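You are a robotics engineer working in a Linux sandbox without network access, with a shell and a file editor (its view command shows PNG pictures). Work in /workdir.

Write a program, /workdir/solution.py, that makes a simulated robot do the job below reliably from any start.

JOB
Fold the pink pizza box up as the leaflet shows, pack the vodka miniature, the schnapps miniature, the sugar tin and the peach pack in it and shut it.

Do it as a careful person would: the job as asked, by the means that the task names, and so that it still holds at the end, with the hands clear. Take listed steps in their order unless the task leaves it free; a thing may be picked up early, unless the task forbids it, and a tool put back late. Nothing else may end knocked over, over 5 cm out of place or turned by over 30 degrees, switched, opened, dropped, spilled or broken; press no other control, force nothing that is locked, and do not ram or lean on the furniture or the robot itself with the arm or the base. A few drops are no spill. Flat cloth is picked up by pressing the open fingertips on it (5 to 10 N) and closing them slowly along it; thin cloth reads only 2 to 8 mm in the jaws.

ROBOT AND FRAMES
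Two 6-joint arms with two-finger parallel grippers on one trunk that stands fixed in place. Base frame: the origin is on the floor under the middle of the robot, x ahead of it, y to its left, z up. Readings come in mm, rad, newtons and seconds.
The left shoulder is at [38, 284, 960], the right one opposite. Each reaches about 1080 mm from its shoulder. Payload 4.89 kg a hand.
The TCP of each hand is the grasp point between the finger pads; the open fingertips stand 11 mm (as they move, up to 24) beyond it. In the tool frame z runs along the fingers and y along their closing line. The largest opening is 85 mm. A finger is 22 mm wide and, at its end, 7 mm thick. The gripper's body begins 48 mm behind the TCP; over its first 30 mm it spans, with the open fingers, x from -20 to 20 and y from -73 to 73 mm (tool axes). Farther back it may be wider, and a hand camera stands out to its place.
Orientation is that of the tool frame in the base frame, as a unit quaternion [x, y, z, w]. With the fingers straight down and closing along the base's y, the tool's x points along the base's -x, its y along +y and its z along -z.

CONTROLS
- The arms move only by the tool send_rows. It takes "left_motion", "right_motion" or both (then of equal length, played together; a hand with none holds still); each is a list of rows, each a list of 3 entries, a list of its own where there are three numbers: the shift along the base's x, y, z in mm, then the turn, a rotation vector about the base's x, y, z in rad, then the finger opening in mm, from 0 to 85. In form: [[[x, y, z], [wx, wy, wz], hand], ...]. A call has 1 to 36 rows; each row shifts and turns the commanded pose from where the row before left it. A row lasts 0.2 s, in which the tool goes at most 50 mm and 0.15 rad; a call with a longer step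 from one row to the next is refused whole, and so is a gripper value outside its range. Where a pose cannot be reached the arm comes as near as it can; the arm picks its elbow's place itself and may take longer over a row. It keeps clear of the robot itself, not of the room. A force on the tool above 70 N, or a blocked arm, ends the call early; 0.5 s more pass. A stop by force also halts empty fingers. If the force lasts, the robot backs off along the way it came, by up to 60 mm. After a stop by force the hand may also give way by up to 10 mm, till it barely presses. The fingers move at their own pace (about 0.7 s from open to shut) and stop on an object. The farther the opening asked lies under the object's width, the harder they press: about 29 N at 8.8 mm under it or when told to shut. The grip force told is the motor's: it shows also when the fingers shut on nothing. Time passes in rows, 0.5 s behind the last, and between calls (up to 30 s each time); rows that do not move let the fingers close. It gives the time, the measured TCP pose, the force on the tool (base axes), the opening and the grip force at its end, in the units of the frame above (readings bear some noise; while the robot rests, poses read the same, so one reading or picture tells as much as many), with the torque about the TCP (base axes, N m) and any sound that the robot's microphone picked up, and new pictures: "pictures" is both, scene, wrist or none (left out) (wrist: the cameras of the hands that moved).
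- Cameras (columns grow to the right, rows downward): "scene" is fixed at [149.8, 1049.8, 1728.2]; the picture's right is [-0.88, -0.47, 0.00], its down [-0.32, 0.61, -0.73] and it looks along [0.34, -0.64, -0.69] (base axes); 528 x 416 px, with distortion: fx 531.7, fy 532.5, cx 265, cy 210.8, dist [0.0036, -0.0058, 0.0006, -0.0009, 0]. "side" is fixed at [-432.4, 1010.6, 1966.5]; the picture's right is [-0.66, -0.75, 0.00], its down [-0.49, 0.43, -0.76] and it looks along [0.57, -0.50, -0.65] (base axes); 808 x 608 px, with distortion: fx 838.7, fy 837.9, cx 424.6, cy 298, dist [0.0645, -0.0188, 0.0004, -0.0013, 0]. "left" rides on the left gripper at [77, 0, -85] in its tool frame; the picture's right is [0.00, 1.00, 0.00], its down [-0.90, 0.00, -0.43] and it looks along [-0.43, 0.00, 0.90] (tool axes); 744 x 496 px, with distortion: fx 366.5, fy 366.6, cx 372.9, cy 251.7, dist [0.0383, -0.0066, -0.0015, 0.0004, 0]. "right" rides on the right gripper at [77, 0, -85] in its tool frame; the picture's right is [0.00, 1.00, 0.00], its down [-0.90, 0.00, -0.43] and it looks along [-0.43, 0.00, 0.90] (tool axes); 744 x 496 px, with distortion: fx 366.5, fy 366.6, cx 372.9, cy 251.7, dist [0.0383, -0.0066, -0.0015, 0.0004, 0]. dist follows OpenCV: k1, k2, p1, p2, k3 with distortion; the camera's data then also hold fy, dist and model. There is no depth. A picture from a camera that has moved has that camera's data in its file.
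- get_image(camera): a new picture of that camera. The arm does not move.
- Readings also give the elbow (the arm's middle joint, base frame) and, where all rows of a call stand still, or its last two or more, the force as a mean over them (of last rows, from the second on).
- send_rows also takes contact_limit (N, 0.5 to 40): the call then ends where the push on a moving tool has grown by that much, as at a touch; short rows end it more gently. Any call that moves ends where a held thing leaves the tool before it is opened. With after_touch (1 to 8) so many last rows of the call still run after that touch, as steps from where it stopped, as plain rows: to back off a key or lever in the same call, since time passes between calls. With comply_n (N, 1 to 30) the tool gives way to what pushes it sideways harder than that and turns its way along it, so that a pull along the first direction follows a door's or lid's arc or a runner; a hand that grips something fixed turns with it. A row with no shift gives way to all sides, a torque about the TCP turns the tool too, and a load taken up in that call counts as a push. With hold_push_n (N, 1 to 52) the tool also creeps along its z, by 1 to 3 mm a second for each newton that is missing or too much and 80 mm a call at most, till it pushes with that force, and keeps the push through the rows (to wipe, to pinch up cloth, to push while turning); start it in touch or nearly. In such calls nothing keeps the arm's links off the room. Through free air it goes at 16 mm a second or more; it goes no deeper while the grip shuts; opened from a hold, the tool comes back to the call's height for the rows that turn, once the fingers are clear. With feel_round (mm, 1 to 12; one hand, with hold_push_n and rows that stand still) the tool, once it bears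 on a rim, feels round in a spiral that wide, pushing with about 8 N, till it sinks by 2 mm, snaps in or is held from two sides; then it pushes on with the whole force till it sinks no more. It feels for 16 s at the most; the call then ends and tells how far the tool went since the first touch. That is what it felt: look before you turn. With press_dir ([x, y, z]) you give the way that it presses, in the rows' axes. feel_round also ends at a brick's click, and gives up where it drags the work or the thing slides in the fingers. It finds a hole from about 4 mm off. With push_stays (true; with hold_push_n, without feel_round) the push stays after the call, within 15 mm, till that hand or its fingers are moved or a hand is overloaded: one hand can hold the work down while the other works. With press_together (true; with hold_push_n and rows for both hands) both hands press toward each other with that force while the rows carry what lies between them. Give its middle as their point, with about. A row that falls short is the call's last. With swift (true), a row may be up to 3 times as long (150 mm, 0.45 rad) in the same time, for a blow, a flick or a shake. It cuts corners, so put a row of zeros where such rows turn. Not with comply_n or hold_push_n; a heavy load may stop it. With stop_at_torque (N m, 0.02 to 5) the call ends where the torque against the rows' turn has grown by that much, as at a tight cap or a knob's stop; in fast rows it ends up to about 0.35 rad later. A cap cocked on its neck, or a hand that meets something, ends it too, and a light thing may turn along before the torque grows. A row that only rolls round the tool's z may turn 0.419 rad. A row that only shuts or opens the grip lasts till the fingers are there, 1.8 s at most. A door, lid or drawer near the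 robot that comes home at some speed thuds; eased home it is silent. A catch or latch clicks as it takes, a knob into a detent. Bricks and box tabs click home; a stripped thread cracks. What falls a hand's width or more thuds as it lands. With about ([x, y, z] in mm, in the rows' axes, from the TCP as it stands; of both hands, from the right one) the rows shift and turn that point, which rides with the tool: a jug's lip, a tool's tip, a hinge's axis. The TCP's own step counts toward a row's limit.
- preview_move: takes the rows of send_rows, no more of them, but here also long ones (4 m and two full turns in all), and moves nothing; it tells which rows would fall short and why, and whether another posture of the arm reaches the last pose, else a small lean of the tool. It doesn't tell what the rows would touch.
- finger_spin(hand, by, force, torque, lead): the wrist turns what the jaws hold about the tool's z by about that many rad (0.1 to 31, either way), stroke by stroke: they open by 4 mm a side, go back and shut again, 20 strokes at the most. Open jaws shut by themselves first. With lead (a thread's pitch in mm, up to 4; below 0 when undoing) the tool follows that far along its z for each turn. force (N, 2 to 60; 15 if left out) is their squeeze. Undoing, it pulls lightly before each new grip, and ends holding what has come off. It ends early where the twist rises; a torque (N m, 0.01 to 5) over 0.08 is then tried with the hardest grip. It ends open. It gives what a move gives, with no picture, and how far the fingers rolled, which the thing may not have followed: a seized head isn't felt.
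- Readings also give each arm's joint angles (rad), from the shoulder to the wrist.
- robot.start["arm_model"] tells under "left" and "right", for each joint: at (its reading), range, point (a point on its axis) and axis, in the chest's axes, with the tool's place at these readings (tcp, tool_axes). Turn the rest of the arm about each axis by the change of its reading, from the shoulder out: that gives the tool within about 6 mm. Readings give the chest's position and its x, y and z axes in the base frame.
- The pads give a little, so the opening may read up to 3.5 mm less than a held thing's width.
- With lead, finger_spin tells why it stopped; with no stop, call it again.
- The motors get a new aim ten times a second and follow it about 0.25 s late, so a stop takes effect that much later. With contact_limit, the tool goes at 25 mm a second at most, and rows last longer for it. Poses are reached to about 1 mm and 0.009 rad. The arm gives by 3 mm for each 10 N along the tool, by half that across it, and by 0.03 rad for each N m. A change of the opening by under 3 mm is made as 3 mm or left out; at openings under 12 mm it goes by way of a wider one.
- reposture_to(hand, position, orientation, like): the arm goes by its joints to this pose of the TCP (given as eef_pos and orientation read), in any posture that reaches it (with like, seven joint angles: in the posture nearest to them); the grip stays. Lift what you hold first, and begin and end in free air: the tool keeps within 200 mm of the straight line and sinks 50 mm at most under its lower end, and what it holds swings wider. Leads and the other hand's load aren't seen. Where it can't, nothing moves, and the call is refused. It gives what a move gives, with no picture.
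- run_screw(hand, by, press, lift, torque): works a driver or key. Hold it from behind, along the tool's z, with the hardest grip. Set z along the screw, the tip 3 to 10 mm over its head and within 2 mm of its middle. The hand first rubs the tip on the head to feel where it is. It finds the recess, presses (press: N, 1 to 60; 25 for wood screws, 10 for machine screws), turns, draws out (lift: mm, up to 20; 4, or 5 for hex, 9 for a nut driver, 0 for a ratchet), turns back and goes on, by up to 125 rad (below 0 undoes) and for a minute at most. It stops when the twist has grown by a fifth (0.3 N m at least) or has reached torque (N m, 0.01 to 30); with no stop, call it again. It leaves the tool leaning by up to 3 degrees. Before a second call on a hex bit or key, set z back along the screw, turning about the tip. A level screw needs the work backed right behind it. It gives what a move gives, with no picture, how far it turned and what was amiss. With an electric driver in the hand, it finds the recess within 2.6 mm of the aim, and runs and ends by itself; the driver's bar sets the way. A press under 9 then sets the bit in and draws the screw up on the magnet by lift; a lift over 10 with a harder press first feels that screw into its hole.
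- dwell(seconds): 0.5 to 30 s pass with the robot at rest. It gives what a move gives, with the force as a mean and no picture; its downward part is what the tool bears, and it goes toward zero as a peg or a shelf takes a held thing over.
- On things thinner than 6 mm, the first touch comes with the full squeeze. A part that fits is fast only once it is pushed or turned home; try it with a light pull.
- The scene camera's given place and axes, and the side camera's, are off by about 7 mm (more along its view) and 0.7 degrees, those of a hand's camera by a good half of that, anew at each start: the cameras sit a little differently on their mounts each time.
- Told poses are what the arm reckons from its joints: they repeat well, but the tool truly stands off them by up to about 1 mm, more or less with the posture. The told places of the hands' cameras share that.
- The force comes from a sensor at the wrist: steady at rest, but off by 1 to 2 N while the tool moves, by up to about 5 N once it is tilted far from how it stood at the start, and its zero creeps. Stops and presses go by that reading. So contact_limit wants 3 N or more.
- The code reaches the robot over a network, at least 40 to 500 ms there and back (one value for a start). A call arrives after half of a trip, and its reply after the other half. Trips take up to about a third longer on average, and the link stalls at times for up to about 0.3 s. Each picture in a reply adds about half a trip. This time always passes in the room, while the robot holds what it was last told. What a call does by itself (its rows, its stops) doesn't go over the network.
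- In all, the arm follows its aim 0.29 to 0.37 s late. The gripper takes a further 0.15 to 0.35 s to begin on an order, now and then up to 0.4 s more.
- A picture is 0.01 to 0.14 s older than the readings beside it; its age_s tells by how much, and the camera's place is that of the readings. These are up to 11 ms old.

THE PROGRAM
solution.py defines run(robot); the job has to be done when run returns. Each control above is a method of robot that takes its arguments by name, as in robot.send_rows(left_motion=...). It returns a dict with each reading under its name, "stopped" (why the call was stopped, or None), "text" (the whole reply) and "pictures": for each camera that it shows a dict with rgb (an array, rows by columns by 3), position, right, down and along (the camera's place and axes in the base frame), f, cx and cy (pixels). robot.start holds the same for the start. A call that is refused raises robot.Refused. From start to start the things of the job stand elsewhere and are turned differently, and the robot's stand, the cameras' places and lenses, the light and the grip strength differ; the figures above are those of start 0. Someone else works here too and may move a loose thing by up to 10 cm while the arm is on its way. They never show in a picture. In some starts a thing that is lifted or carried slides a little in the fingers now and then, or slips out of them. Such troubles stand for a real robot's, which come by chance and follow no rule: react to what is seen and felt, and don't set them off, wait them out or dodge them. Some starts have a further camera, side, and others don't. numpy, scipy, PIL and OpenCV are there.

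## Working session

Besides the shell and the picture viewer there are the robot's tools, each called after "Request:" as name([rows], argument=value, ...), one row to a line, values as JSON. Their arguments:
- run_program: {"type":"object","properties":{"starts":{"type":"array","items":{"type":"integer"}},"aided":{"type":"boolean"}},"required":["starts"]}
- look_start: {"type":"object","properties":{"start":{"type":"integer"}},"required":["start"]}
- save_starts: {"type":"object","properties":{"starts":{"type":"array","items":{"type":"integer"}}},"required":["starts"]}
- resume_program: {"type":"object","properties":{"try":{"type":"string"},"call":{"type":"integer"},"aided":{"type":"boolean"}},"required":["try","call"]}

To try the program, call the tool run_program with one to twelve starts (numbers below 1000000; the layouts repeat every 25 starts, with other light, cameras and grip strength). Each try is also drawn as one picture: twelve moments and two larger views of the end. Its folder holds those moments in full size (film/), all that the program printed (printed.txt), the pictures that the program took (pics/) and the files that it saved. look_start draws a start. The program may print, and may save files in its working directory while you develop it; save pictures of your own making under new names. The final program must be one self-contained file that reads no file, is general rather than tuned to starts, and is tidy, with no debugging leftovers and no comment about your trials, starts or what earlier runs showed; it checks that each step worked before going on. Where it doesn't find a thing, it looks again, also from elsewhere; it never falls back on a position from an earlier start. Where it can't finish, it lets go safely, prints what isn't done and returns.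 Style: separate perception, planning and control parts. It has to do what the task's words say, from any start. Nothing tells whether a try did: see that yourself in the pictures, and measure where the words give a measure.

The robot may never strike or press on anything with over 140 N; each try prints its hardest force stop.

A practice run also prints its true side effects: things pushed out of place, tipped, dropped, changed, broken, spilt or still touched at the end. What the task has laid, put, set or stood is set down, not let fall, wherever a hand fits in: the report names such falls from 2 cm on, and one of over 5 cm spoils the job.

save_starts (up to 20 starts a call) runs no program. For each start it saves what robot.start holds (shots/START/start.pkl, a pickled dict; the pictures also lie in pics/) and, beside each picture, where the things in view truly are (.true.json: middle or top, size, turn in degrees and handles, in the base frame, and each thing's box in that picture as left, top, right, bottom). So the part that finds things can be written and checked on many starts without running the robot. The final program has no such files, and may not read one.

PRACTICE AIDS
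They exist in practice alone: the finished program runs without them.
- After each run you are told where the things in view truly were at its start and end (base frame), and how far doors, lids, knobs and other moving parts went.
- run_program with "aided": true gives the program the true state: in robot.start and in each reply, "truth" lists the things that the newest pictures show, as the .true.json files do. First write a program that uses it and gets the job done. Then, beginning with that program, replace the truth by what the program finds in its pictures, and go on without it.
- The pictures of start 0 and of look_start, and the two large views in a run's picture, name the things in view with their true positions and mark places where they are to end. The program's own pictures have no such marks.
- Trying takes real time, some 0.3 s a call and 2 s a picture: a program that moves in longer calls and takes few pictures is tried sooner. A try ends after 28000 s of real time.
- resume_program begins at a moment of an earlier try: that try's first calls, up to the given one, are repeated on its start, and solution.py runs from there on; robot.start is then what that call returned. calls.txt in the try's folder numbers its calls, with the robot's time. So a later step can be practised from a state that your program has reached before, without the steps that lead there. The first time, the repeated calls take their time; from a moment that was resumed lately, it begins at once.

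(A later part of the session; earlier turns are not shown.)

Request:
run_program(starts=[57,66,69,71,50,51,54,55,60,61,63,68], aided=true)

```text
start 57: the program ran to its end; ended at 999 s after 408 calls; force stops 0; side effects: none; picture: runs/058_start57/film.png
truly, at the start (base frame, mm): pink pizza box middle [685.0, 221.0, 741.0], turned 49.0 degrees; vodka miniature middle [788.0, -283.0, 750.0], turned -34.0 degrees; pink pizza box inside top [684.0, 222.0, 743.0], turned 49.0 degrees; schnapps miniature middle [729.0, -158.0, 750.0], turned -34.0 degrees; sugar tin middle [622.0, -42.0, 750.0], turned 112.0 degrees; peach pack middle [857.0, -162.0, 750.0], turned -56.0 degrees; pink pizza box back wall middle [598.0, 298.0, 741.0], turned to -0.0 degrees (shut 90.0, open 0.0); pink pizza box right side middle [769.0, 315.0, 741.0], turned to 0.0 degrees (shut 90.0, open 0.0); pink pizza box right back ear middle [682.0, 392.0, 741.0], turned to 0.0 degrees (shut 90.0, open 0.0); leaflet middle [906.0, 403.0, 873.0], turned -60.0 degrees; pink pizza box front wall middle [773.0, 143.0, 741.0], turned to -0.0 degrees (shut 90.0, open 0.0); pink pizza box left side middle [602.0, 126.0, 741.0], turned to 0.0 degrees (shut 90.0, open 0.0); pink pizza box lid middle [515.0, 371.0, 741.0], turned to 0.0 degrees (shut 90.0, open 0.0); pink pizza box left back ear middle [515.0, 203.0, 741.0], turned to 0.0 degrees (shut 90.0, open 0.0); pink pizza box right front ear middle [857.0, 237.0, 741.0], turned to -0.0 degrees (shut 90.0, open 0.0); pink pizza box right lid wing middle [590.0, 460.0, 741.0], turned to 0.0 degrees (shut 90.0, open 0.0)
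truly, at the end (base frame, mm): pink pizza box middle [687.0, 212.0, 741.0], turned 48.0 degrees; vodka miniature middle [632.0, 210.0, 753.0], turned 138.0 degrees; pink pizza box inside top [685.0, 213.0, 743.0], turned 48.0 degrees; schnapps miniature middle [680.0, 167.0, 753.0], turned -42.0 degrees; peach pack middle [737.0, 230.0, 753.0], turned -42.0 degrees; pink pizza box left side middle [619.0, 137.0, 766.0], turned to 90.1 degrees (shut 90.0, open 0.0); pink pizza box left lid wing middle [619.0, 144.0, 770.0], turned to 92.7 degrees (shut 90.0, open 0.0); pink pizza box left back ear middle [571.0, 216.0, 766.0], turned to 89.4 degrees (shut 90.0, open 0.0)
truly, parts that move: pink pizza box back wall turns from 90 (shut) to 0 (open) degrees: -0 at the start, -0.1 to 90.6 on the way, 87.5 at the end; pink pizza box right side turns from 90 (shut) to 0 (open) degrees: 0 at the start, 0 to 148.8 on the way, 90 at the end; pink pizza box right back ear turns from 90 (shut) to 0 (open) degrees: 0 at the start, -36.5 to 154 on the way, 89.4 at the end; pink pizza box front wall turns from 90 (shut) to 0 (open) degrees: -0 at the start, -0 to 90.6 on the way, 89.4 at the end; pink pizza box left side turns from 90 (shut) to 0 (open) degrees: 0 at the start, 0 to 150.2 on the way, 90.1 at the end; pink pizza box lid turns from 90 (shut) to 0 (open) degrees: 0 at the start, 0 to 93.5 on the way, 93.5 at the end; pink pizza box left back ear turns from 90 (shut) to 0 (open) degrees: 0 at the start, -42.5 to 156.7 on the way, 89.4 at the end; pink pizza box right front ear turns from 90 (shut) to 0 (open) degrees: -0 at the start, -36.5 to 136.4 on the way, 89.6 at the end
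Trying to pack the sugar tin: the sugar tin slipped out.
Trying to pack the sugar tin: the fingers met something at the sugar tin.
The box is folded, packed and shut.
calls 408 cpu 26

start 66: the program ran to its end; ended at 991 s after 389 calls; force stops 0; side effects: none; picture: runs/058_start66/film.png
truly, at the start (base frame, mm): pink pizza box middle [696.0, 216.0, 741.0], turned 46.0 degrees; vodka miniature middle [632.0, -60.0, 750.0], turned -23.0 degrees; pink pizza box inside top [695.0, 218.0, 743.0], turned 46.0 degrees; schnapps miniature middle [699.0, -203.0, 750.0], turned -160.0 degrees; sugar tin middle [896.0, 43.0, 750.0], turned 67.0 degrees; peach pack middle [790.0, -219.0, 750.0], turned -176.0 degrees; pink pizza box back wall middle [612.0, 297.0, 741.0], turned to -0.0 degrees (shut 90.0, open 0.0); pink pizza box left back ear middle [525.0, 206.0, 741.0], turned to 0.0 degrees (shut 90.0, open 0.0); pink pizza box left side middle [608.0, 126.0, 741.0], turned to 0.0 degrees (shut 90.0, open 0.0); pink pizza box lid middle [533.0, 374.0, 741.0], turned to 0.0 degrees (shut 90.0, open 0.0); pink pizza box right back ear middle [700.0, 387.0, 741.0], turned to 0.0 degrees (shut 90.0, open 0.0); pink pizza box left lid wing middle [450.0, 293.0, 741.0], turned to 0.0 degrees (shut 90.0, open 0.0); pink pizza box right side middle [784.0, 307.0, 741.0], turned to 0.0 degrees (shut 90.0, open 0.0); pink pizza box front wall middle [780.0, 136.0, 741.0], turned to -0.0 degrees (shut 90.0, open 0.0); pink pizza box left front ear middle [693.0, 44.0, 741.0], turned to -0.0 degrees (shut 90.0, open 0.0); pink pizza box wall top middle [800.0, 116.0, 741.0], turned to -0.0 degrees (shut 90.0, open 0.0)
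truly, at the end (base frame, mm): pink pizza box middle [694.0, 209.0, 741.0], turned 46.0 degrees; vodka miniature middle [643.0, 211.0, 753.0], turned -43.0 degrees; pink pizza box inside top [692.0, 210.0, 743.0], turned 46.0 degrees; schnapps miniature middle [687.0, 165.0, 753.0], turned 137.0 degrees; sugar tin middle [694.0, 271.0, 753.0], turned 105.0 degrees; peach pack middle [747.0, 226.0, 753.0], turned -44.0 degrees; pink pizza box left side middle [623.0, 136.0, 766.0], turned to 89.6 degrees (shut 90.0, open 0.0); pink pizza box left lid wing middle [624.0, 143.0, 770.0], turned to 94.4 degrees (shut 90.0, open 0.0); pink pizza box left front ear middle [707.0, 96.0, 766.0], turned to 89.6 degrees (shut 90.0, open 0.0); pink pizza box left back ear middle [578.0, 217.0, 766.0], turned to 89.4 degrees (shut 90.0, open 0.0)
truly, parts that move: pink pizza box back wall turns from 90 (shut) to 0 (open) degrees: -0 at the start, -0 to 90.5 on the way, 87.5 at the end; pink pizza box left back ear turns from 90 (shut) to 0 (open) degrees: 0 at the start, -33.4 to 153.9 on the way, 89.4 at the end; pink pizza box left side turns from 90 (shut) to 0 (open) degrees: 0 at the start, 0 to 148 on the way, 89.6 at the end; pink pizza box lid turns from 90 (shut) to 0 (open) degrees: 0 at the start, 0 to 93.5 on the way, 93.5 at the end; pink pizza box right back ear turns from 90 (shut) to 0 (open) degrees: 0 at the start, -39 to 153 on the way, 89.9 at the end; pink pizza box left lid wing turns from 90 (shut) to 0 (open) degrees: 0 at the start, 0 to 160.2 on the way, 94.4 at the end; pink pizza box right side turns from 90 (shut) to 0 (open) degrees: 0 at the start, 0 to 149.4 on the way, 89.7 at the end; pink pizza box front wall turns from 90 (shut) to 0 (open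) degrees: -0 at the start, -0 to 91 on the way, 89.4 at the end
The box is folded, packed and shut.
calls 389 cpu 26

start 69: the program ran to its end; ended at 998 s after 405 calls; force stops 0; side effects: none; picture: runs/058_start69/film.png
truly, at the start (base frame, mm): pink pizza box middle [671.0, 263.0, 741.0], turned 36.0 degrees; vodka miniature middle [678.0, -27.0, 750.0], turned 3.0 degrees; pink pizza box inside top [670.0, 264.0, 743.0], turned 36.0 degrees; schnapps miniature middle [793.0, -112.0, 750.0], turned -17.0 degrees; sugar tin middle [936.0, 70.0, 750.0], turned -35.0 degrees; peach pack middle [912.0, -45.0, 750.0], turned -23.0 degrees; pink pizza box back wall middle [603.0, 357.0, 741.0], turned to -0.0 degrees (shut 90.0, open 0.0); pink pizza box left back ear middle [501.0, 283.0, 741.0], turned to 0.0 degrees (shut 90.0, open 0.0); pink pizza box left side middle [569.0, 189.0, 741.0], turned to 0.0 degrees (shut 90.0, open 0.0); pink pizza box lid middle [538.0, 447.0, 741.0], turned to 0.0 degrees (shut 90.0, open 0.0); pink pizza box left lid wing middle [442.0, 381.0, 741.0], turned to 0.0 degrees (shut 90.0, open 0.0); pink pizza box right back ear middle [705.0, 430.0, 741.0], turned to 0.0 degrees (shut 90.0, open 0.0); pink pizza box right side middle [773.0, 337.0, 741.0], turned to 0.0 degrees (shut 90.0, open 0.0); pink pizza box right lid wing middle [630.0, 518.0, 741.0], turned to 0.0 degrees (shut 90.0, open 0.0); pink pizza box front wall middle [739.0, 169.0, 741.0], turned to -0.0 degrees (shut 90.0, open 0.0); pink pizza box left front ear middle [638.0, 94.0, 741.0], turned to -0.0 degrees (shut 90.0, open 0.0)
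truly, at the end (base frame, mm): pink pizza box middle [717.0, 192.0, 741.0], turned 35.0 degrees; vodka miniature middle [665.0, 203.0, 753.0], turned -55.0 degrees; pink pizza box inside top [717.0, 194.0, 743.0], turned 35.0 degrees; schnapps miniature middle [700.0, 149.0, 753.0], turned -54.0 degrees; sugar tin middle [725.0, 250.0, 753.0], turned 20.0 degrees; peach pack middle [771.0, 198.0, 753.0], turned -54.0 degrees; pink pizza box left side middle [635.0, 133.0, 766.0], turned to 90.0 degrees (shut 90.0, open 0.0); pink pizza box left lid wing middle [637.0, 140.0, 770.0], turned to 93.8 degrees (shut 90.0, open 0.0); pink pizza box left front ear middle [710.0, 78.0, 766.0], turned to 89.6 degrees (shut 90.0, open 0.0)
truly, parts that move: pink pizza box back wall turns from 90 (shut) to 0 (open) degrees: -0 at the start, -0.1 to 90.5 on the way, 87.5 at the end; pink pizza box left back ear turns from 90 (shut) to 0 (open) degrees: 0 at the start, -33.8 to 158.4 on the way, 89.4 at the end; pink pizza box left side turns from 90 (shut) to 0 (open) degrees: 0 at the start, 0 to 148.1 on the way, 90 at the end; pink pizza box lid turns from 90 (shut) to 0 (open) degrees: 0 at the start, 0 to 93.5 on the way, 93.5 at the end; pink pizza box left lid wing turns from 90 (shut) to 0 (open) degrees: 0 at the start, 0 to 158.9 on the way, 93.8 at the end; pink pizza box right back ear turns from 90 (shut) to 0 (open) degrees: 0 at the start, -43.2 to 153.5 on the way, 90.3 at the end; pink pizza box right side turns from 90 (shut) to 0 (open) degrees: 0 at the start, 0 to 150.4 on the way, 89.8 at the end; pink pizza box right lid wing turns from 90 (shut) to 0 (open) degrees: 0 at the start, 0 to 159.9 on the way, 94.4 at the end
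Trying to pack the sugar tin: the jaws missed the sugar tin.
The box is folded, packed and shut.
calls 405 cpu 27

start 71: the program ran to its end; ended at 990 s after 401 calls; force stops 0; side effects: none; picture: runs/058_start71/film.png
truly, at the start (base frame, mm): pink pizza box middle [706.0, 195.0, 741.0], turned 52.0 degrees; vodka miniature middle [685.0, -90.0, 750.0], turned -45.0 degrees; pink pizza box inside top [704.0, 196.0, 743.0], turned 52.0 degrees; schnapps miniature middle [779.0, -239.0, 750.0], turned -142.0 degrees; sugar tin middle [855.0, -57.0, 750.0], turned -68.0 degrees; peach pack middle [1020.0, -137.0, 750.0], turned 84.0 degrees; pink pizza box left back ear middle [537.0, 167.0, 741.0], turned to 0.0 degrees (shut 90.0, open 0.0); pink pizza box left lid wing middle [453.0, 245.0, 741.0], turned to 0.0 degrees (shut 90.0, open 0.0); pink pizza box back wall middle [614.0, 267.0, 741.0], turned to -0.0 degrees (shut 90.0, open 0.0); pink pizza box lid middle [527.0, 335.0, 741.0], turned to 0.0 degrees (shut 90.0, open 0.0); pink pizza box left side middle [628.0, 96.0, 741.0], turned to 0.0 degrees (shut 90.0, open 0.0); pink pizza box lid flap middle [443.0, 401.0, 741.0], turned to 0.0 degrees (shut 90.0, open 0.0); pink pizza box right lid wing middle [596.0, 428.0, 741.0], turned to 0.0 degrees (shut 90.0, open 0.0); pink pizza box right back ear middle [692.0, 366.0, 741.0], turned to 0.0 degrees (shut 90.0, open 0.0); pink pizza box left front ear middle [721.0, 23.0, 741.0], turned to -0.0 degrees (shut 90.0, open 0.0); pink pizza box right side middle [783.0, 294.0, 741.0], turned to 0.0 degrees (shut 90.0, open 0.0)
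truly, at the end (base frame, mm): pink pizza box middle [702.0, 191.0, 741.0], turned 52.0 degrees; vodka miniature middle [650.0, 189.0, 753.0], turned -38.0 degrees; pink pizza box inside top [701.0, 192.0, 743.0], turned 52.0 degrees; schnapps miniature middle [698.0, 146.0, 753.0], turned -38.0 degrees; sugar tin middle [694.0, 252.0, 753.0], turned -14.0 degrees; peach pack middle [750.0, 212.0, 753.0], turned 142.0 degrees; pink pizza box left side middle [640.0, 111.0, 766.0], turned to 90.9 degrees (shut 90.0, open 0.0); pink pizza box left lid wing middle [640.0, 118.0, 770.0], turned to 94.0 degrees (shut 90.0, open 0.0); pink pizza box left back ear middle [587.0, 187.0, 766.0], turned to 89.5 degrees (shut 90.0, open 0.0); pink pizza box left front ear middle [728.0, 80.0, 766.0], turned to 89.6 degrees (shut 90.0, open 0.0)
truly, parts that move: pink pizza box left back ear turns from 90 (shut) to 0 (open) degrees: 0 at the start, -44.4 to 155.8 on the way, 89.5 at the end; pink pizza box left lid wing turns from 90 (shut) to 0 (open) degrees: 0 at the start, 0 to 159.3 on the way, 94 at the end; pink pizza box back wall turns from 90 (shut) to 0 (open) degrees: -0 at the start, -0.1 to 90.6 on the way, 87.5 at the end; pink pizza box lid turns from 90 (shut) to 0 (open) degrees: 0 at the start, 0 to 93.4 on the way, 93.4 at the end; pink pizza box left side turns from 90 (shut) to 0 (open) degrees: 0 at the start, 0 to 150.7 on the way, 90.9 at the end; pink pizza box lid flap turns from 90 (shut) to 0 (open) degrees: 0 at the start, 0 to 127 on the way, 86.3 at the end; pink pizza box right lid wing turns from 90 (shut) to 0 (open) degrees: 0 at the start, 0 to 159.5 on the way, 93.9 at the end; pink pizza box right back ear turns from 90 (shut) to 0 (open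) degrees: 0 at the start, -35.9 to 153.7 on the way, 90.3 at the end
Trying to pack the sugar tin: the jaws missed the sugar tin.
The box is folded, packed and shut.
calls 401 cpu 26

start 50: the program ran to its end; ended at 1008 s after 373 calls; force stops 0; side effects: none; picture: runs/058_start50/film.png
truly, at the start (base frame, mm): pink pizza box middle [626.0, 184.0, 741.0], turned 46.0 degrees; vodka miniature middle [709.0, -117.0, 750.0], turned 136.0 degrees; pink pizza box inside top [625.0, 185.0, 743.0], turned 46.0 degrees; schnapps miniature middle [769.0, -263.0, 750.0], turned 128.0 degrees; sugar tin middle [922.0, -61.0, 750.0], turned -158.0 degrees; peach pack middle [816.0, -144.0, 750.0], turned 95.0 degrees; pink pizza box right side middle [715.0, 274.0, 741.0], turned to 0.0 degrees (shut 90.0, open 0.0); pink pizza box right back ear middle [632.0, 355.0, 741.0], turned to 0.0 degrees (shut 90.0, open 0.0); leaflet middle [906.0, 353.0, 873.0], turned -60.0 degrees; pink pizza box back wall middle [543.0, 265.0, 741.0], turned to -0.0 degrees (shut 90.0, open 0.0); pink pizza box right front ear middle [798.0, 191.0, 741.0], turned to -0.0 degrees (shut 90.0, open 0.0); pink pizza box front wall middle [709.0, 102.0, 741.0], turned to -0.0 degrees (shut 90.0, open 0.0); pink pizza box right lid wing middle [543.0, 428.0, 741.0], turned to 0.0 degrees (shut 90.0, open 0.0); pink pizza box wall top middle [729.0, 83.0, 741.0], turned to -0.0 degrees (shut 90.0, open 0.0); pink pizza box lid middle [464.0, 343.0, 741.0], turned to 0.0 degrees (shut 90.0, open 0.0); pink pizza box inner wall middle [749.0, 64.0, 741.0], turned to 0.0 degrees (shut 90.0, open 0.0)
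truly, at the end (base frame, mm): pink pizza box middle [625.0, 181.0, 741.0], turned 46.0 degrees; vodka miniature middle [571.0, 181.0, 753.0], turned 136.0 degrees; pink pizza box inside top [624.0, 182.0, 743.0], turned 46.0 degrees; schnapps miniature middle [615.0, 133.0, 753.0], turned 136.0 degrees; sugar tin middle [623.0, 241.0, 753.0], turned -122.0 degrees; peach pack middle [674.0, 198.0, 753.0], turned 136.0 degrees; pink pizza box left side middle [554.0, 108.0, 766.0], turned to 89.9 degrees (shut 90.0, open 0.0); pink pizza box left lid wing middle [555.0, 115.0, 770.0], turned to 93.5 degrees (shut 90.0, open 0.0); pink pizza box left front ear middle [638.0, 67.0, 766.0], turned to 89.6 degrees (shut 90.0, open 0.0); pink pizza box left back ear middle [510.0, 189.0, 766.0], turned to 89.4 degrees (shut 90.0, open 0.0); pink pizza box wall top middle [688.0, 119.0, 791.0], turned to 88.7 degrees (shut 90.0, open 0.0); pink pizza box lid flap middle [682.0, 125.0, 768.0], turned to 86.4 degrees (shut 90.0, open 0.0); pink pizza box inner wall middle [686.0, 122.0, 767.0], turned to 90.5 degrees (shut 90.0, open 0.0); pink pizza box lid middle [620.0, 185.0, 789.0], turned to 93.3 degrees (shut 90.0, open 0.0); pink pizza box front wall middle [691.0, 117.0, 766.0], turned to 89.4 degrees (shut 90.0, open 0.0); pink pizza box right back ear middle [613.0, 295.0, 766.0], turned to 89.4 degrees (shut 90.0, open 0.0)
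truly, parts that move: pink pizza box right side turns from 90 (shut) to 0 (open) degrees: 0 at the start, 0 to 149.1 on the way, 90 at the end; pink pizza box right back ear turns from 90 (shut) to 0 (open) degrees: 0 at the start, -37.7 to 154 on the way, 89.4 at the end; pink pizza box back wall turns from 90 (shut) to 0 (open) degrees: -0 at the start, -0.1 to 90.5 on the way, 87.5 at the end; pink pizza box right front ear turns from 90 (shut) to 0 (open) degrees: -0 at the start, -37.8 to 139.6 on the way, 89.6 at the end; pink pizza box front wall turns from 90 (shut) to 0 (open) degrees: -0 at the start, -0 to 90.9 on the way, 89.4 at the end; pink pizza box right lid wing turns from 90 (shut) to 0 (open) degrees: 0 at the start, 0 to 159.2 on the way, 94 at the end; pink pizza box wall top turns from 90 (shut) to 0 (open) degrees: -0 at the start, -0 to 98.1 on the way, 88.7 at the end; pink pizza box lid turns from 90 (shut) to 0 (open) degrees: 0 at the start, 0 to 93.3 on the way, 93.3 at the end
The box is folded, packed and shut.
calls 373 cpu 22

start 51: the program ran to its end; ended at 1051 s after 398 calls; force stops 0; side effects: none; picture: runs/058_start51/film.png
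truly, at the start (base frame, mm): pink pizza box middle [648.0, 249.0, 741.0], turned 32.0 degrees; vodka miniature middle [822.0, -150.0, 750.0], turned -161.0 degrees; pink pizza box inside top [647.0, 250.0, 743.0], turned 32.0 degrees; schnapps miniature middle [714.0, -136.0, 750.0], turned 91.0 degrees; sugar tin middle [822.0, -13.0, 750.0], turned -41.0 degrees; peach pack middle [994.0, 17.0, 750.0], turned -37.0 degrees; pink pizza box right side middle [755.0, 315.0, 741.0], turned to 0.0 degrees (shut 90.0, open 0.0); pink pizza box right back ear middle [695.0, 413.0, 741.0], turned to 0.0 degrees (shut 90.0, open 0.0); leaflet middle [906.0, 453.0, 873.0], turned -60.0 degrees; pink pizza box back wall middle [587.0, 348.0, 741.0], turned to -0.0 degrees (shut 90.0, open 0.0); pink pizza box right front ear middle [817.0, 215.0, 741.0], turned to -0.0 degrees (shut 90.0, open 0.0); pink pizza box right lid wing middle [626.0, 506.0, 741.0], turned to 0.0 degrees (shut 90.0, open 0.0); pink pizza box lid middle [529.0, 442.0, 741.0], turned to 0.0 degrees (shut 90.0, open 0.0); pink pizza box front wall middle [709.0, 150.0, 741.0], turned to -0.0 degrees (shut 90.0, open 0.0); pink pizza box wall top middle [723.0, 126.0, 741.0], turned to -0.0 degrees (shut 90.0, open 0.0); pink pizza box left side middle [540.0, 183.0, 741.0], turned to 0.0 degrees (shut 90.0, open 0.0)
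truly, at the end (base frame, mm): pink pizza box middle [694.0, 162.0, 741.0], turned 31.0 degrees; pink pizza box inside top [693.0, 164.0, 743.0], turned 31.0 degrees; schnapps miniature middle [675.0, 121.0, 753.0], turned 122.0 degrees; sugar tin middle [710.0, 224.0, 753.0], turned 3.0 degrees; pink pizza box left side middle [608.0, 109.0, 766.0], turned to 89.5 degrees (shut 90.0, open 0.0); pink pizza box left lid wing middle [611.0, 116.0, 770.0], turned to 94.9 degrees (shut 90.0, open 0.0); pink pizza box left front ear middle [679.0, 49.0, 766.0], turned to 89.6 degrees (shut 90.0, open 0.0); pink pizza box left back ear middle [585.0, 199.0, 766.0], turned to 89.4 degrees (shut 90.0, open 0.0); pink pizza box wall top middle [741.0, 87.0, 791.0], turned to 89.1 degrees (shut 90.0, open 0.0); pink pizza box front wall middle [742.0, 84.0, 766.0], turned to 89.4 degrees (shut 90.0, open 0.0); pink pizza box inner wall middle [739.0, 90.0, 767.0], turned to 90.1 degrees (shut 90.0, open 0.0); pink pizza box lid flap middle [736.0, 94.0, 767.0], turned to 86.0 degrees (shut 90.0, open 0.0); pink pizza box lid middle [691.0, 168.0, 789.0], turned to 93.7 degrees (shut 90.0, open 0.0)
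truly, parts that move: pink pizza box right side turns from 90 (shut) to 0 (open) degrees: 0 at the start, 0 to 150.1 on the way, 89.7 at the end; pink pizza box right back ear turns from 90 (shut) to 0 (open) degrees: 0 at the start, -41.7 to 154 on the way, 90.5 at the end; pink pizza box back wall turns from 90 (shut) to 0 (open) degrees: -0 at the start, -0.2 to 90.5 on the way, 87.5 at the end; pink pizza box right front ear turns from 90 (shut) to 0 (open) degrees: -0 at the start, -41.7 to 138.4 on the way, 89.6 at the end; pink pizza box right lid wing turns from 90 (shut) to 0 (open) degrees: 0 at the start, 0 to 158.5 on the way, 93.5 at the end; pink pizza box lid turns from 90 (shut) to 0 (open) degrees: 0 at the start, 0 to 93.7 on the way, 93.7 at the end; pink pizza box front wall turns from 90 (shut) to 0 (open) degrees: -0 at the start, -0 to 91 on the way, 89.4 at the end; pink pizza box wall top turns from 90 (shut) to 0 (open) degrees: -0 at the start, -0 to 97.9 on the way, 89.1 at the end
Trying to pack the sugar tin: the fingers met something at the sugar tin.
The box is folded, packed and shut.
calls 398 cpu 28

start 54: the program ran to its end; ended at 961 s after 403 calls; force stops 0; side effects: none; picture: runs/058_start54/film.png
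truly, at the start (base frame, mm): pink pizza box middle [688.0, 213.0, 741.0], turned 34.0 degrees; vodka miniature middle [664.0, -105.0, 750.0], turned -68.0 degrees; pink pizza box inside top [687.0, 214.0, 743.0], turned 34.0 degrees; schnapps miniature middle [828.0, -61.0, 750.0], turned 24.0 degrees; sugar tin middle [963.0, 99.0, 750.0], turned 118.0 degrees; peach pack middle [924.0, -113.0, 750.0], turned 81.0 degrees; pink pizza box left back ear middle [518.0, 238.0, 741.0], turned to 0.0 degrees (shut 90.0, open 0.0); pink pizza box back wall middle [622.0, 309.0, 741.0], turned to -0.0 degrees (shut 90.0, open 0.0); pink pizza box left lid wing middle [462.0, 339.0, 741.0], turned to 0.0 degrees (shut 90.0, open 0.0); pink pizza box lid middle [560.0, 401.0, 741.0], turned to 0.0 degrees (shut 90.0, open 0.0); pink pizza box left side middle [583.0, 142.0, 741.0], turned to 0.0 degrees (shut 90.0, open 0.0); pink pizza box lid flap middle [501.0, 489.0, 741.0], turned to 0.0 degrees (shut 90.0, open 0.0); pink pizza box right back ear middle [727.0, 379.0, 741.0], turned to 0.0 degrees (shut 90.0, open 0.0); pink pizza box right lid wing middle [655.0, 469.0, 741.0], turned to 0.0 degrees (shut 90.0, open 0.0); pink pizza box left front ear middle [649.0, 45.0, 741.0], turned to -0.0 degrees (shut 90.0, open 0.0); pink pizza box right side middle [792.0, 283.0, 741.0], turned to 0.0 degrees (shut 90.0, open 0.0)
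truly, at the end (base frame, mm): pink pizza box middle [708.0, 172.0, 741.0], turned 34.0 degrees; vodka miniature middle [659.0, 185.0, 753.0], turned -56.0 degrees; pink pizza box inside top [707.0, 173.0, 743.0], turned 34.0 degrees; schnapps miniature middle [691.0, 130.0, 753.0], turned -56.0 degrees; sugar tin middle [720.0, 231.0, 753.0], turned 143.0 degrees; peach pack middle [761.0, 177.0, 753.0], turned 125.0 degrees; pink pizza box left side middle [624.0, 115.0, 766.0], turned to 89.9 degrees (shut 90.0, open 0.0); pink pizza box left lid wing middle [626.0, 122.0, 770.0], turned to 94.4 degrees (shut 90.0, open 0.0); pink pizza box left front ear middle [697.0, 58.0, 766.0], turned to 89.6 degrees (shut 90.0, open 0.0); pink pizza box left back ear middle [597.0, 204.0, 766.0], turned to 89.4 degrees (shut 90.0, open 0.0); pink pizza box wall top middle [757.0, 98.0, 791.0], turned to 87.5 degrees (shut 90.0, open 0.0)
truly, parts that move: pink pizza box left back ear turns from 90 (shut) to 0 (open) degrees: 0 at the start, -38.4 to 155.6 on the way, 89.4 at the end; pink pizza box back wall turns from 90 (shut) to 0 (open) degrees: -0 at the start, -0.3 to 90.6 on the way, 87.5 at the end; pink pizza box left lid wing turns from 90 (shut) to 0 (open) degrees: 0 at the start, 0 to 160.1 on the way, 94.4 at the end; pink pizza box lid turns from 90 (shut) to 0 (open) degrees: 0 at the start, 0 to 93.5 on the way, 93.5 at the end; pink pizza box left side turns from 90 (shut) to 0 (open) degrees: 0 at the start, 0 to 149.2 on the way, 89.9 at the end; pink pizza box lid flap turns from 90 (shut) to 0 (open) degrees: 0 at the start, 0 to 129.1 on the way, 86.2 at the end; pink pizza box right back ear turns from 90 (shut) to 0 (open) degrees: 0 at the start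, -27.9 to 155 on the way, 91.3 at the end; pink pizza box right lid wing turns from 90 (shut) to 0 (open) degrees: 0 at the start, 0 to 158.7 on the way, 93.3 at the end
The box is folded, packed and shut.
calls 403 cpu 27

start 55: the program ran to its end; ended at 1062 s after 373 calls; force stops 0; side effects: none; picture: runs/058_start55/film.png
truly, at the start (base frame, mm): pink pizza box middle [694.0, 212.0, 741.0], turned 42.0 degrees; vodka miniature middle [822.0, -75.0, 750.0], turned -87.0 degrees; pink pizza box inside top [693.0, 213.0, 743.0], turned 42.0 degrees; schnapps miniature middle [709.0, -156.0, 750.0], turned 26.0 degrees; sugar tin middle [851.0, -245.0, 750.0], turned 39.0 degrees; peach pack middle [961.0, -42.0, 750.0], turned -61.0 degrees; pink pizza box right back ear middle [711.0, 382.0, 741.0], turned to 0.0 degrees (shut 90.0, open 0.0); pink pizza box back wall middle [616.0, 298.0, 741.0], turned to -0.0 degrees (shut 90.0, open 0.0); pink pizza box right side middle [788.0, 296.0, 741.0], turned to 0.0 degrees (shut 90.0, open 0.0); pink pizza box right lid wing middle [627.0, 461.0, 741.0], turned to 0.0 degrees (shut 90.0, open 0.0); pink pizza box lid middle [542.0, 381.0, 741.0], turned to 0.0 degrees (shut 90.0, open 0.0); pink pizza box left back ear middle [523.0, 214.0, 741.0], turned to 0.0 degrees (shut 90.0, open 0.0); leaflet middle [956.0, 403.0, 873.0], turned -60.0 degrees; pink pizza box left side middle [600.0, 128.0, 741.0], turned to 0.0 degrees (shut 90.0, open 0.0); pink pizza box front wall middle [771.0, 125.0, 741.0], turned to -0.0 degrees (shut 90.0, open 0.0); pink pizza box right front ear middle [866.0, 208.0, 741.0], turned to -0.0 degrees (shut 90.0, open 0.0)
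truly, at the end (base frame, mm): pink pizza box middle [695.0, 206.0, 741.0], turned 42.0 degrees; vodka miniature middle [641.0, 211.0, 753.0], turned -48.0 degrees; pink pizza box inside top [694.0, 207.0, 743.0], turned 42.0 degrees; schnapps miniature middle [683.0, 161.0, 753.0], turned -48.0 degrees; sugar tin middle [698.0, 266.0, 753.0], turned 157.0 degrees; peach pack middle [746.0, 217.0, 753.0], turned -48.0 degrees; pink pizza box left side middle [619.0, 138.0, 766.0], turned to 90.0 degrees (shut 90.0, open 0.0); pink pizza box left lid wing middle [621.0, 145.0, 769.0], turned to 93.6 degrees (shut 90.0, open 0.0); pink pizza box left front ear middle [700.0, 92.0, 766.0], turned to 89.6 degrees (shut 90.0, open 0.0); pink pizza box left back ear middle [581.0, 223.0, 766.0], turned to 89.4 degrees (shut 90.0, open 0.0)
truly, parts that move: pink pizza box right back ear turns from 90 (shut) to 0 (open) degrees: 0 at the start, -29.5 to 154.3 on the way, 90.9 at the end; pink pizza box back wall turns from 90 (shut) to 0 (open) degrees: -0 at the start, -0.1 to 90.6 on the way, 87.5 at the end; pink pizza box right side turns from 90 (shut) to 0 (open) degrees: 0 at the start, 0 to 147.1 on the way, 89.9 at the end; pink pizza box right lid wing turns from 90 (shut) to 0 (open) degrees: 0 at the start, 0 to 159.4 on the way, 94.1 at the end; pink pizza box lid turns from 90 (shut) to 0 (open) degrees: 0 at the start, 0 to 93.7 on the way, 93.7 at the end; pink pizza box left back ear turns from 90 (shut) to 0 (open) degrees: 0 at the start, -31.7 to 154.3 on the way, 89.4 at the end; pink pizza box left side turns from 90 (shut) to 0 (open) degrees: 0 at the start, 0 to 147.6 on the way, 90 at the end; pink pizza box front wall turns from 90 (shut) to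 0 (open) degrees: -0 at the start, -0 to 91.3 on the way, 89.4 at the end
The box is folded, packed and shut.
calls 373 cpu 22

start 60: the program ran to its end; ended at 1003 s after 387 calls; force stops 0; side effects: none; picture: runs/058_start60/film.png
truly, at the start (base frame, mm): pink pizza box middle [694.0, 91.0, 741.0], turned 58.0 degrees; vodka miniature middle [955.0, -63.0, 750.0], turned -110.0 degrees; pink pizza box inside top [693.0, 91.0, 743.0], turned 58.0 degrees; schnapps miniature middle [735.0, -294.0, 750.0], turned -95.0 degrees; sugar tin middle [696.0, -205.0, 750.0], turned 164.0 degrees; peach pack middle [915.0, -174.0, 750.0], turned 148.0 degrees; pink pizza box right back ear middle [662.0, 258.0, 741.0], turned to 0.0 degrees (shut 90.0, open 0.0); pink pizza box right side middle [760.0, 198.0, 741.0], turned to 0.0 degrees (shut 90.0, open 0.0); pink pizza box right lid wing middle [559.0, 310.0, 741.0], turned to 0.0 degrees (shut 90.0, open 0.0); leaflet middle [906.0, 353.0, 873.0], turned -60.0 degrees; pink pizza box back wall middle [595.0, 152.0, 741.0], turned to -0.0 degrees (shut 90.0, open 0.0); pink pizza box lid middle [501.0, 210.0, 741.0], turned to 0.0 degrees (shut 90.0, open 0.0); pink pizza box right front ear middle [860.0, 136.0, 741.0], turned to -0.0 degrees (shut 90.0, open 0.0); pink pizza box front wall middle [793.0, 30.0, 741.0], turned to -0.0 degrees (shut 90.0, open 0.0); pink pizza box left back ear middle [530.0, 44.0, 741.0], turned to 0.0 degrees (shut 90.0, open 0.0); pink pizza box lid flap middle [410.0, 266.0, 741.0], turned to 0.0 degrees (shut 90.0, open 0.0)
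truly, at the end (base frame, mm): pink pizza box middle [694.0, 86.0, 741.0], turned 59.0 degrees; vodka miniature middle [640.0, 75.0, 753.0], turned -31.0 degrees; pink pizza box inside top [693.0, 87.0, 743.0], turned 59.0 degrees; schnapps miniature middle [694.0, 39.0, 753.0], turned -31.0 degrees; sugar tin middle [679.0, 147.0, 753.0], turned -141.0 degrees; peach pack middle [740.0, 114.0, 753.0], turned 149.0 degrees; pink pizza box left side middle [642.0, 0.0, 766.0], turned to 90.2 degrees (shut 90.0, open 0.0); pink pizza box left lid wing middle [642.0, 8.0, 770.0], turned to 98.0 degrees (shut 90.0, open 0.0); pink pizza box left back ear middle [580.0, 69.0, 766.0], turned to 89.4 degrees (shut 90.0, open 0.0); pink pizza box left front ear middle [732.0, -21.0, 766.0], turned to 89.6 degrees (shut 90.0, open 0.0); pink pizza box back wall middle [615.0, 134.0, 766.0], turned to 87.5 degrees (shut 90.0, open 0.0); pink pizza box lid middle [688.0, 90.0, 789.0], turned to 93.5 degrees (shut 90.0, open 0.0); pink pizza box wall top middle [770.0, 41.0, 791.0], turned to 88.1 degrees (shut 90.0, open 0.0); pink pizza box lid flap middle [763.0, 45.0, 767.0], turned to 86.2 degrees (shut 90.0, open 0.0); pink pizza box inner wall middle [767.0, 43.0, 767.0], turned to 91.0 degrees (shut 90.0, open 0.0); pink pizza box front wall middle [773.0, 39.0, 766.0], turned to 89.4 degrees (shut 90.0, open 0.0)
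truly, parts that move: pink pizza box right back ear turns from 90 (shut) to 0 (open) degrees: 0 at the start, -41.2 to 154.8 on the way, 91.1 at the end; pink pizza box right side turns from 90 (shut) to 0 (open) degrees: 0 at the start, 0 to 149.9 on the way, 90.2 at the end; pink pizza box right lid wing turns from 90 (shut) to 0 (open) degrees: 0 at the start, 0 to 160.8 on the way, 94.9 at the end; pink pizza box back wall turns from 90 (shut) to 0 (open) degrees: -0 at the start, -0 to 90.6 on the way, 87.5 at the end; pink pizza box lid turns from 90 (shut) to 0 (open) degrees: 0 at the start, 0 to 93.5 on the way, 93.5 at the end; pink pizza box right front ear turns from 90 (shut) to 0 (open) degrees: -0 at the start, -41.3 to 138.3 on the way, 89.6 at the end; pink pizza box front wall turns from 90 (shut) to 0 (open) degrees: -0 at the start, -0 to 91 on the way, 89.4 at the end; pink pizza box left back ear turns from 90 (shut) to 0 (open) degrees: 0 at the start, -37.8 to 156.4 on the way, 89.4 at the end
The box is folded, packed and shut.
calls 387 cpu 25

start 61: the program ran to its end; ended at 1014 s after 382 calls; force stops 0; side effects: none; picture: runs/058_start61/film.png
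truly, at the start (base frame, mm): pink pizza box middle [732.0, 119.0, 741.0], turned 15.0 degrees; vodka miniature middle [783.0, -152.0, 750.0], turned -59.0 degrees; pink pizza box inside top [731.0, 121.0, 743.0], turned 15.0 degrees; schnapps miniature middle [826.0, -302.0, 750.0], turned -143.0 degrees; sugar tin middle [675.0, -140.0, 750.0], turned 44.0 degrees; peach pack middle [953.0, -156.0, 750.0], turned 143.0 degrees; pink pizza box left back ear middle [580.0, 199.0, 741.0], turned to 0.0 degrees (shut 90.0, open 0.0); pink pizza box left side middle [610.0, 87.0, 741.0], turned to 0.0 degrees (shut 90.0, open 0.0); pink pizza box back wall middle [702.0, 232.0, 741.0], turned to -0.0 degrees (shut 90.0, open 0.0); pink pizza box left lid wing middle [560.0, 312.0, 741.0], turned to 0.0 degrees (shut 90.0, open 0.0); pink pizza box left front ear middle [640.0, -26.0, 741.0], turned to -0.0 degrees (shut 90.0, open 0.0); pink pizza box lid middle [673.0, 339.0, 741.0], turned to 0.0 degrees (shut 90.0, open 0.0); pink pizza box front wall middle [762.0, 7.0, 741.0], turned to -0.0 degrees (shut 90.0, open 0.0); pink pizza box wall top middle [769.0, -20.0, 741.0], turned to -0.0 degrees (shut 90.0, open 0.0); pink pizza box right back ear middle [824.0, 264.0, 741.0], turned to 0.0 degrees (shut 90.0, open 0.0); pink pizza box right side middle [854.0, 152.0, 741.0], turned to 0.0 degrees (shut 90.0, open 0.0)
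truly, at the end (base frame, mm): pink pizza box middle [749.0, 23.0, 741.0], turned 15.0 degrees; vodka miniature middle [703.0, 52.0, 753.0], turned -74.0 degrees; pink pizza box inside top [749.0, 25.0, 743.0], turned 15.0 degrees; schnapps miniature middle [716.0, -11.0, 753.0], turned -74.0 degrees; sugar tin middle [780.0, 78.0, 753.0], turned 52.0 degrees; peach pack middle [801.0, 12.0, 753.0], turned 106.0 degrees; pink pizza box left side middle [652.0, -3.0, 766.0], turned to 90.2 degrees (shut 90.0, open 0.0); pink pizza box left lid wing middle [656.0, 2.0, 770.0], turned to 94.0 degrees (shut 90.0, open 0.0); pink pizza box left front ear middle [703.0, -81.0, 766.0], turned to 89.6 degrees (shut 90.0, open 0.0); pink pizza box left back ear middle [655.0, 89.0, 766.0], turned to 89.4 degrees (shut 90.0, open 0.0); pink pizza box wall top middle [773.0, -62.0, 791.0], turned to 89.7 degrees (shut 90.0, open 0.0); pink pizza box lid flap middle [770.0, -54.0, 767.0], turned to 86.2 degrees (shut 90.0, open 0.0); pink pizza box inner wall middle [772.0, -59.0, 766.0], turned to 89.5 degrees (shut 90.0, open 0.0); pink pizza box lid middle [748.0, 30.0, 789.0], turned to 93.5 degrees (shut 90.0, open 0.0); pink pizza box front wall middle [773.0, -65.0, 766.0], turned to 89.4 degrees (shut 90.0, open 0.0); pink pizza box back wall middle [725.0, 113.0, 766.0], turned to 87.5 degrees (shut 90.0, open 0.0)
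truly, parts that move: pink pizza box left back ear turns from 90 (shut) to 0 (open) degrees: 0 at the start, -44.3 to 154.2 on the way, 89.4 at the end; pink pizza box left side turns from 90 (shut) to 0 (open) degrees: 0 at the start, 0 to 150.7 on the way, 90.2 at the end; pink pizza box back wall turns from 90 (shut) to 0 (open) degrees: -0 at the start, -0.1 to 90.5 on the way, 87.5 at the end; pink pizza box left lid wing turns from 90 (shut) to 0 (open) degrees: 0 at the start, 0 to 159.3 on the way, 94 at the end; pink pizza box left front ear turns from 90 (shut) to 0 (open) degrees: -0 at the start, -44.3 to 140.3 on the way, 89.6 at the end; pink pizza box lid turns from 90 (shut) to 0 (open) degrees: 0 at the start, 0 to 93.5 on the way, 93.5 at the end; pink pizza box front wall turns from 90 (shut) to 0 (open) degrees: -0 at the start, -0 to 90.8 on the way, 89.4 at the end; pink pizza box wall top turns from 90 (shut) to 0 (open) degrees: -0 at the start, -0 to 96.9 on the way, 89.7 at the end
The box is folded, packed and shut.
calls 382 cpu 23

start 63: the program ran to its end; ended at 997 s after 377 calls; force stops 0; side effects: none; picture: runs/058_start63/film.png
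truly, at the start (base frame, mm): pink pizza box middle [748.0, 147.0, 741.0], turned 43.0 degrees; vodka miniature middle [1039.0, -268.0, 750.0], turned 112.0 degrees; pink pizza box inside top [747.0, 148.0, 743.0], turned 43.0 degrees; schnapps miniature middle [951.0, -113.0, 750.0], turned -174.0 degrees; sugar tin middle [846.0, -145.0, 750.0], turned -15.0 degrees; peach pack middle [1083.0, -162.0, 750.0], turned -177.0 degrees; pink pizza box left back ear middle [577.0, 145.0, 741.0], turned to 0.0 degrees (shut 90.0, open 0.0); pink pizza box left lid wing middle [506.0, 235.0, 741.0], turned to 0.0 degrees (shut 90.0, open 0.0); pink pizza box left front ear middle [737.0, -25.0, 741.0], turned to -0.0 degrees (shut 90.0, open 0.0); pink pizza box back wall middle [668.0, 231.0, 741.0], turned to -0.0 degrees (shut 90.0, open 0.0); pink pizza box lid middle [592.0, 312.0, 741.0], turned to 0.0 degrees (shut 90.0, open 0.0); pink pizza box left side middle [656.0, 60.0, 741.0], turned to 0.0 degrees (shut 90.0, open 0.0); pink pizza box lid flap middle [519.0, 390.0, 741.0], turned to 0.0 degrees (shut 90.0, open 0.0); pink pizza box inner wall middle [866.0, 22.0, 741.0], turned to 0.0 degrees (shut 90.0, open 0.0); pink pizza box wall top middle [847.0, 42.0, 741.0], turned to -0.0 degrees (shut 90.0, open 0.0); pink pizza box right lid wing middle [675.0, 394.0, 741.0], turned to 0.0 degrees (shut 90.0, open 0.0)
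truly, at the end (base frame, mm): pink pizza box middle [746.0, 142.0, 741.0], turned 43.0 degrees; vodka miniature middle [693.0, 144.0, 753.0], turned 134.0 degrees; pink pizza box inside top [744.0, 144.0, 743.0], turned 43.0 degrees; schnapps miniature middle [736.0, 96.0, 753.0], turned 134.0 degrees; sugar tin middle [751.0, 205.0, 753.0], turned 22.0 degrees; peach pack middle [801.0, 157.0, 753.0], turned 134.0 degrees; pink pizza box left side middle [672.0, 72.0, 766.0], turned to 89.9 degrees (shut 90.0, open 0.0); pink pizza box left lid wing middle [673.0, 80.0, 769.0], turned to 94.7 degrees (shut 90.0, open 0.0); pink pizza box left back ear middle [631.0, 156.0, 766.0], turned to 89.4 degrees (shut 90.0, open 0.0); pink pizza box left front ear middle [754.0, 28.0, 766.0], turned to 89.6 degrees (shut 90.0, open 0.0)
truly, parts that move: pink pizza box left back ear turns from 90 (shut) to 0 (open) degrees: 0 at the start, -51.2 to 155.2 on the way, 89.4 at the end; pink pizza box left lid wing turns from 90 (shut) to 0 (open) degrees: 0 at the start, 0 to 160.5 on the way, 94.7 at the end; pink pizza box left front ear turns from 90 (shut) to 0 (open) degrees: -0 at the start, -51.2 to 139.9 on the way, 89.6 at the end; pink pizza box back wall turns from 90 (shut) to 0 (open) degrees: -0 at the start, -0.1 to 90.6 on the way, 87.5 at the end; pink pizza box lid turns from 90 (shut) to 0 (open) degrees: 0 at the start, 0 to 93.8 on the way, 93.8 at the end; pink pizza box left side turns from 90 (shut) to 0 (open) degrees: 0 at the start, 0 to 152.5 on the way, 89.9 at the end; pink pizza box lid flap turns from 90 (shut) to 0 (open) degrees: 0 at the start, 0 to 129.9 on the way, 85.9 at the end; pink pizza box inner wall turns from 90 (shut) to 0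 (open) degrees: 0 at the start, 0 to 109.7 on the way, 90.5 at the end
The box is folded, packed and shut.
calls 377 cpu 24

start 68: the program ran to its end; ended at 1039 s after 414 calls; force stops 0; side effects: none; picture: runs/058_start68/film.png
truly, at the start (base frame, mm): pink pizza box middle [774.0, 200.0, 741.0], turned 18.0 degrees; vodka miniature middle [822.0, -77.0, 750.0], turned -49.0 degrees; pink pizza box inside top [773.0, 201.0, 743.0], turned 18.0 degrees; schnapps miniature middle [920.0, -117.0, 750.0], turned 14.0 degrees; sugar tin middle [990.0, 39.0, 750.0], turned -153.0 degrees; peach pack middle [1011.0, -104.0, 750.0], turned -12.0 degrees; pink pizza box left back ear middle [618.0, 270.0, 741.0], turned to 0.0 degrees (shut 90.0, open 0.0); pink pizza box left lid wing middle [592.0, 383.0, 741.0], turned to 0.0 degrees (shut 90.0, open 0.0); pink pizza box back wall middle [738.0, 310.0, 741.0], turned to -0.0 degrees (shut 90.0, open 0.0); pink pizza box lid middle [703.0, 416.0, 741.0], turned to 0.0 degrees (shut 90.0, open 0.0); pink pizza box left side middle [654.0, 160.0, 741.0], turned to 0.0 degrees (shut 90.0, open 0.0); pink pizza box lid flap middle [670.0, 517.0, 741.0], turned to 0.0 degrees (shut 90.0, open 0.0); pink pizza box right back ear middle [858.0, 349.0, 741.0], turned to 0.0 degrees (shut 90.0, open 0.0); pink pizza box right lid wing middle [813.0, 455.0, 741.0], turned to 0.0 degrees (shut 90.0, open 0.0); pink pizza box right side middle [894.0, 239.0, 741.0], turned to 0.0 degrees (shut 90.0, open 0.0); pink pizza box left front ear middle [691.0, 49.0, 741.0], turned to -0.0 degrees (shut 90.0, open 0.0)
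truly, at the end (base frame, mm): pink pizza box middle [797.0, 104.0, 741.0], turned 18.0 degrees; vodka miniature middle [755.0, 129.0, 753.0], turned -71.0 degrees; pink pizza box inside top [797.0, 106.0, 743.0], turned 18.0 degrees; schnapps miniature middle [770.0, 69.0, 753.0], turned 108.0 degrees; sugar tin middle [829.0, 159.0, 753.0], turned -148.0 degrees; peach pack middle [852.0, 95.0, 753.0], turned -72.0 degrees; pink pizza box left side middle [701.0, 73.0, 766.0], turned to 90.0 degrees (shut 90.0, open 0.0); pink pizza box left lid wing middle [705.0, 79.0, 770.0], turned to 92.8 degrees (shut 90.0, open 0.0); pink pizza box left front ear middle [755.0, -2.0, 766.0], turned to 89.6 degrees (shut 90.0, open 0.0)
truly, parts that move: pink pizza box left back ear turns from 90 (shut) to 0 (open) degrees: 0 at the start, -27.9 to 154.4 on the way, 89.4 at the end; pink pizza box left lid wing turns from 90 (shut) to 0 (open) degrees: 0 at the start, 0 to 157.6 on the way, 92.8 at the end; pink pizza box back wall turns from 90 (shut) to 0 (open) degrees: -0 at the start, -0.1 to 90.5 on the way, 87.5 at the end; pink pizza box lid turns from 90 (shut) to 0 (open) degrees: 0 at the start, 0 to 93.7 on the way, 93.6 at the end; pink pizza box left side turns from 90 (shut) to 0 (open) degrees: 0 at the start, 0 to 146.7 on the way, 90 at the end; pink pizza box lid flap turns from 90 (shut) to 0 (open) degrees: 0 at the start, 0 to 127.7 on the way, 86.1 at the end; pink pizza box right back ear turns from 90 (shut) to 0 (open) degrees: 0 at the start, -28 to 154.8 on the way, 91 at the end; pink pizza box right lid wing turns from 90 (shut) to 0 (open) degrees: 0 at the start, 0 to 159.7 on the way, 94 at the end
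The box is folded, packed and shut.
calls 414 cpu 30
```

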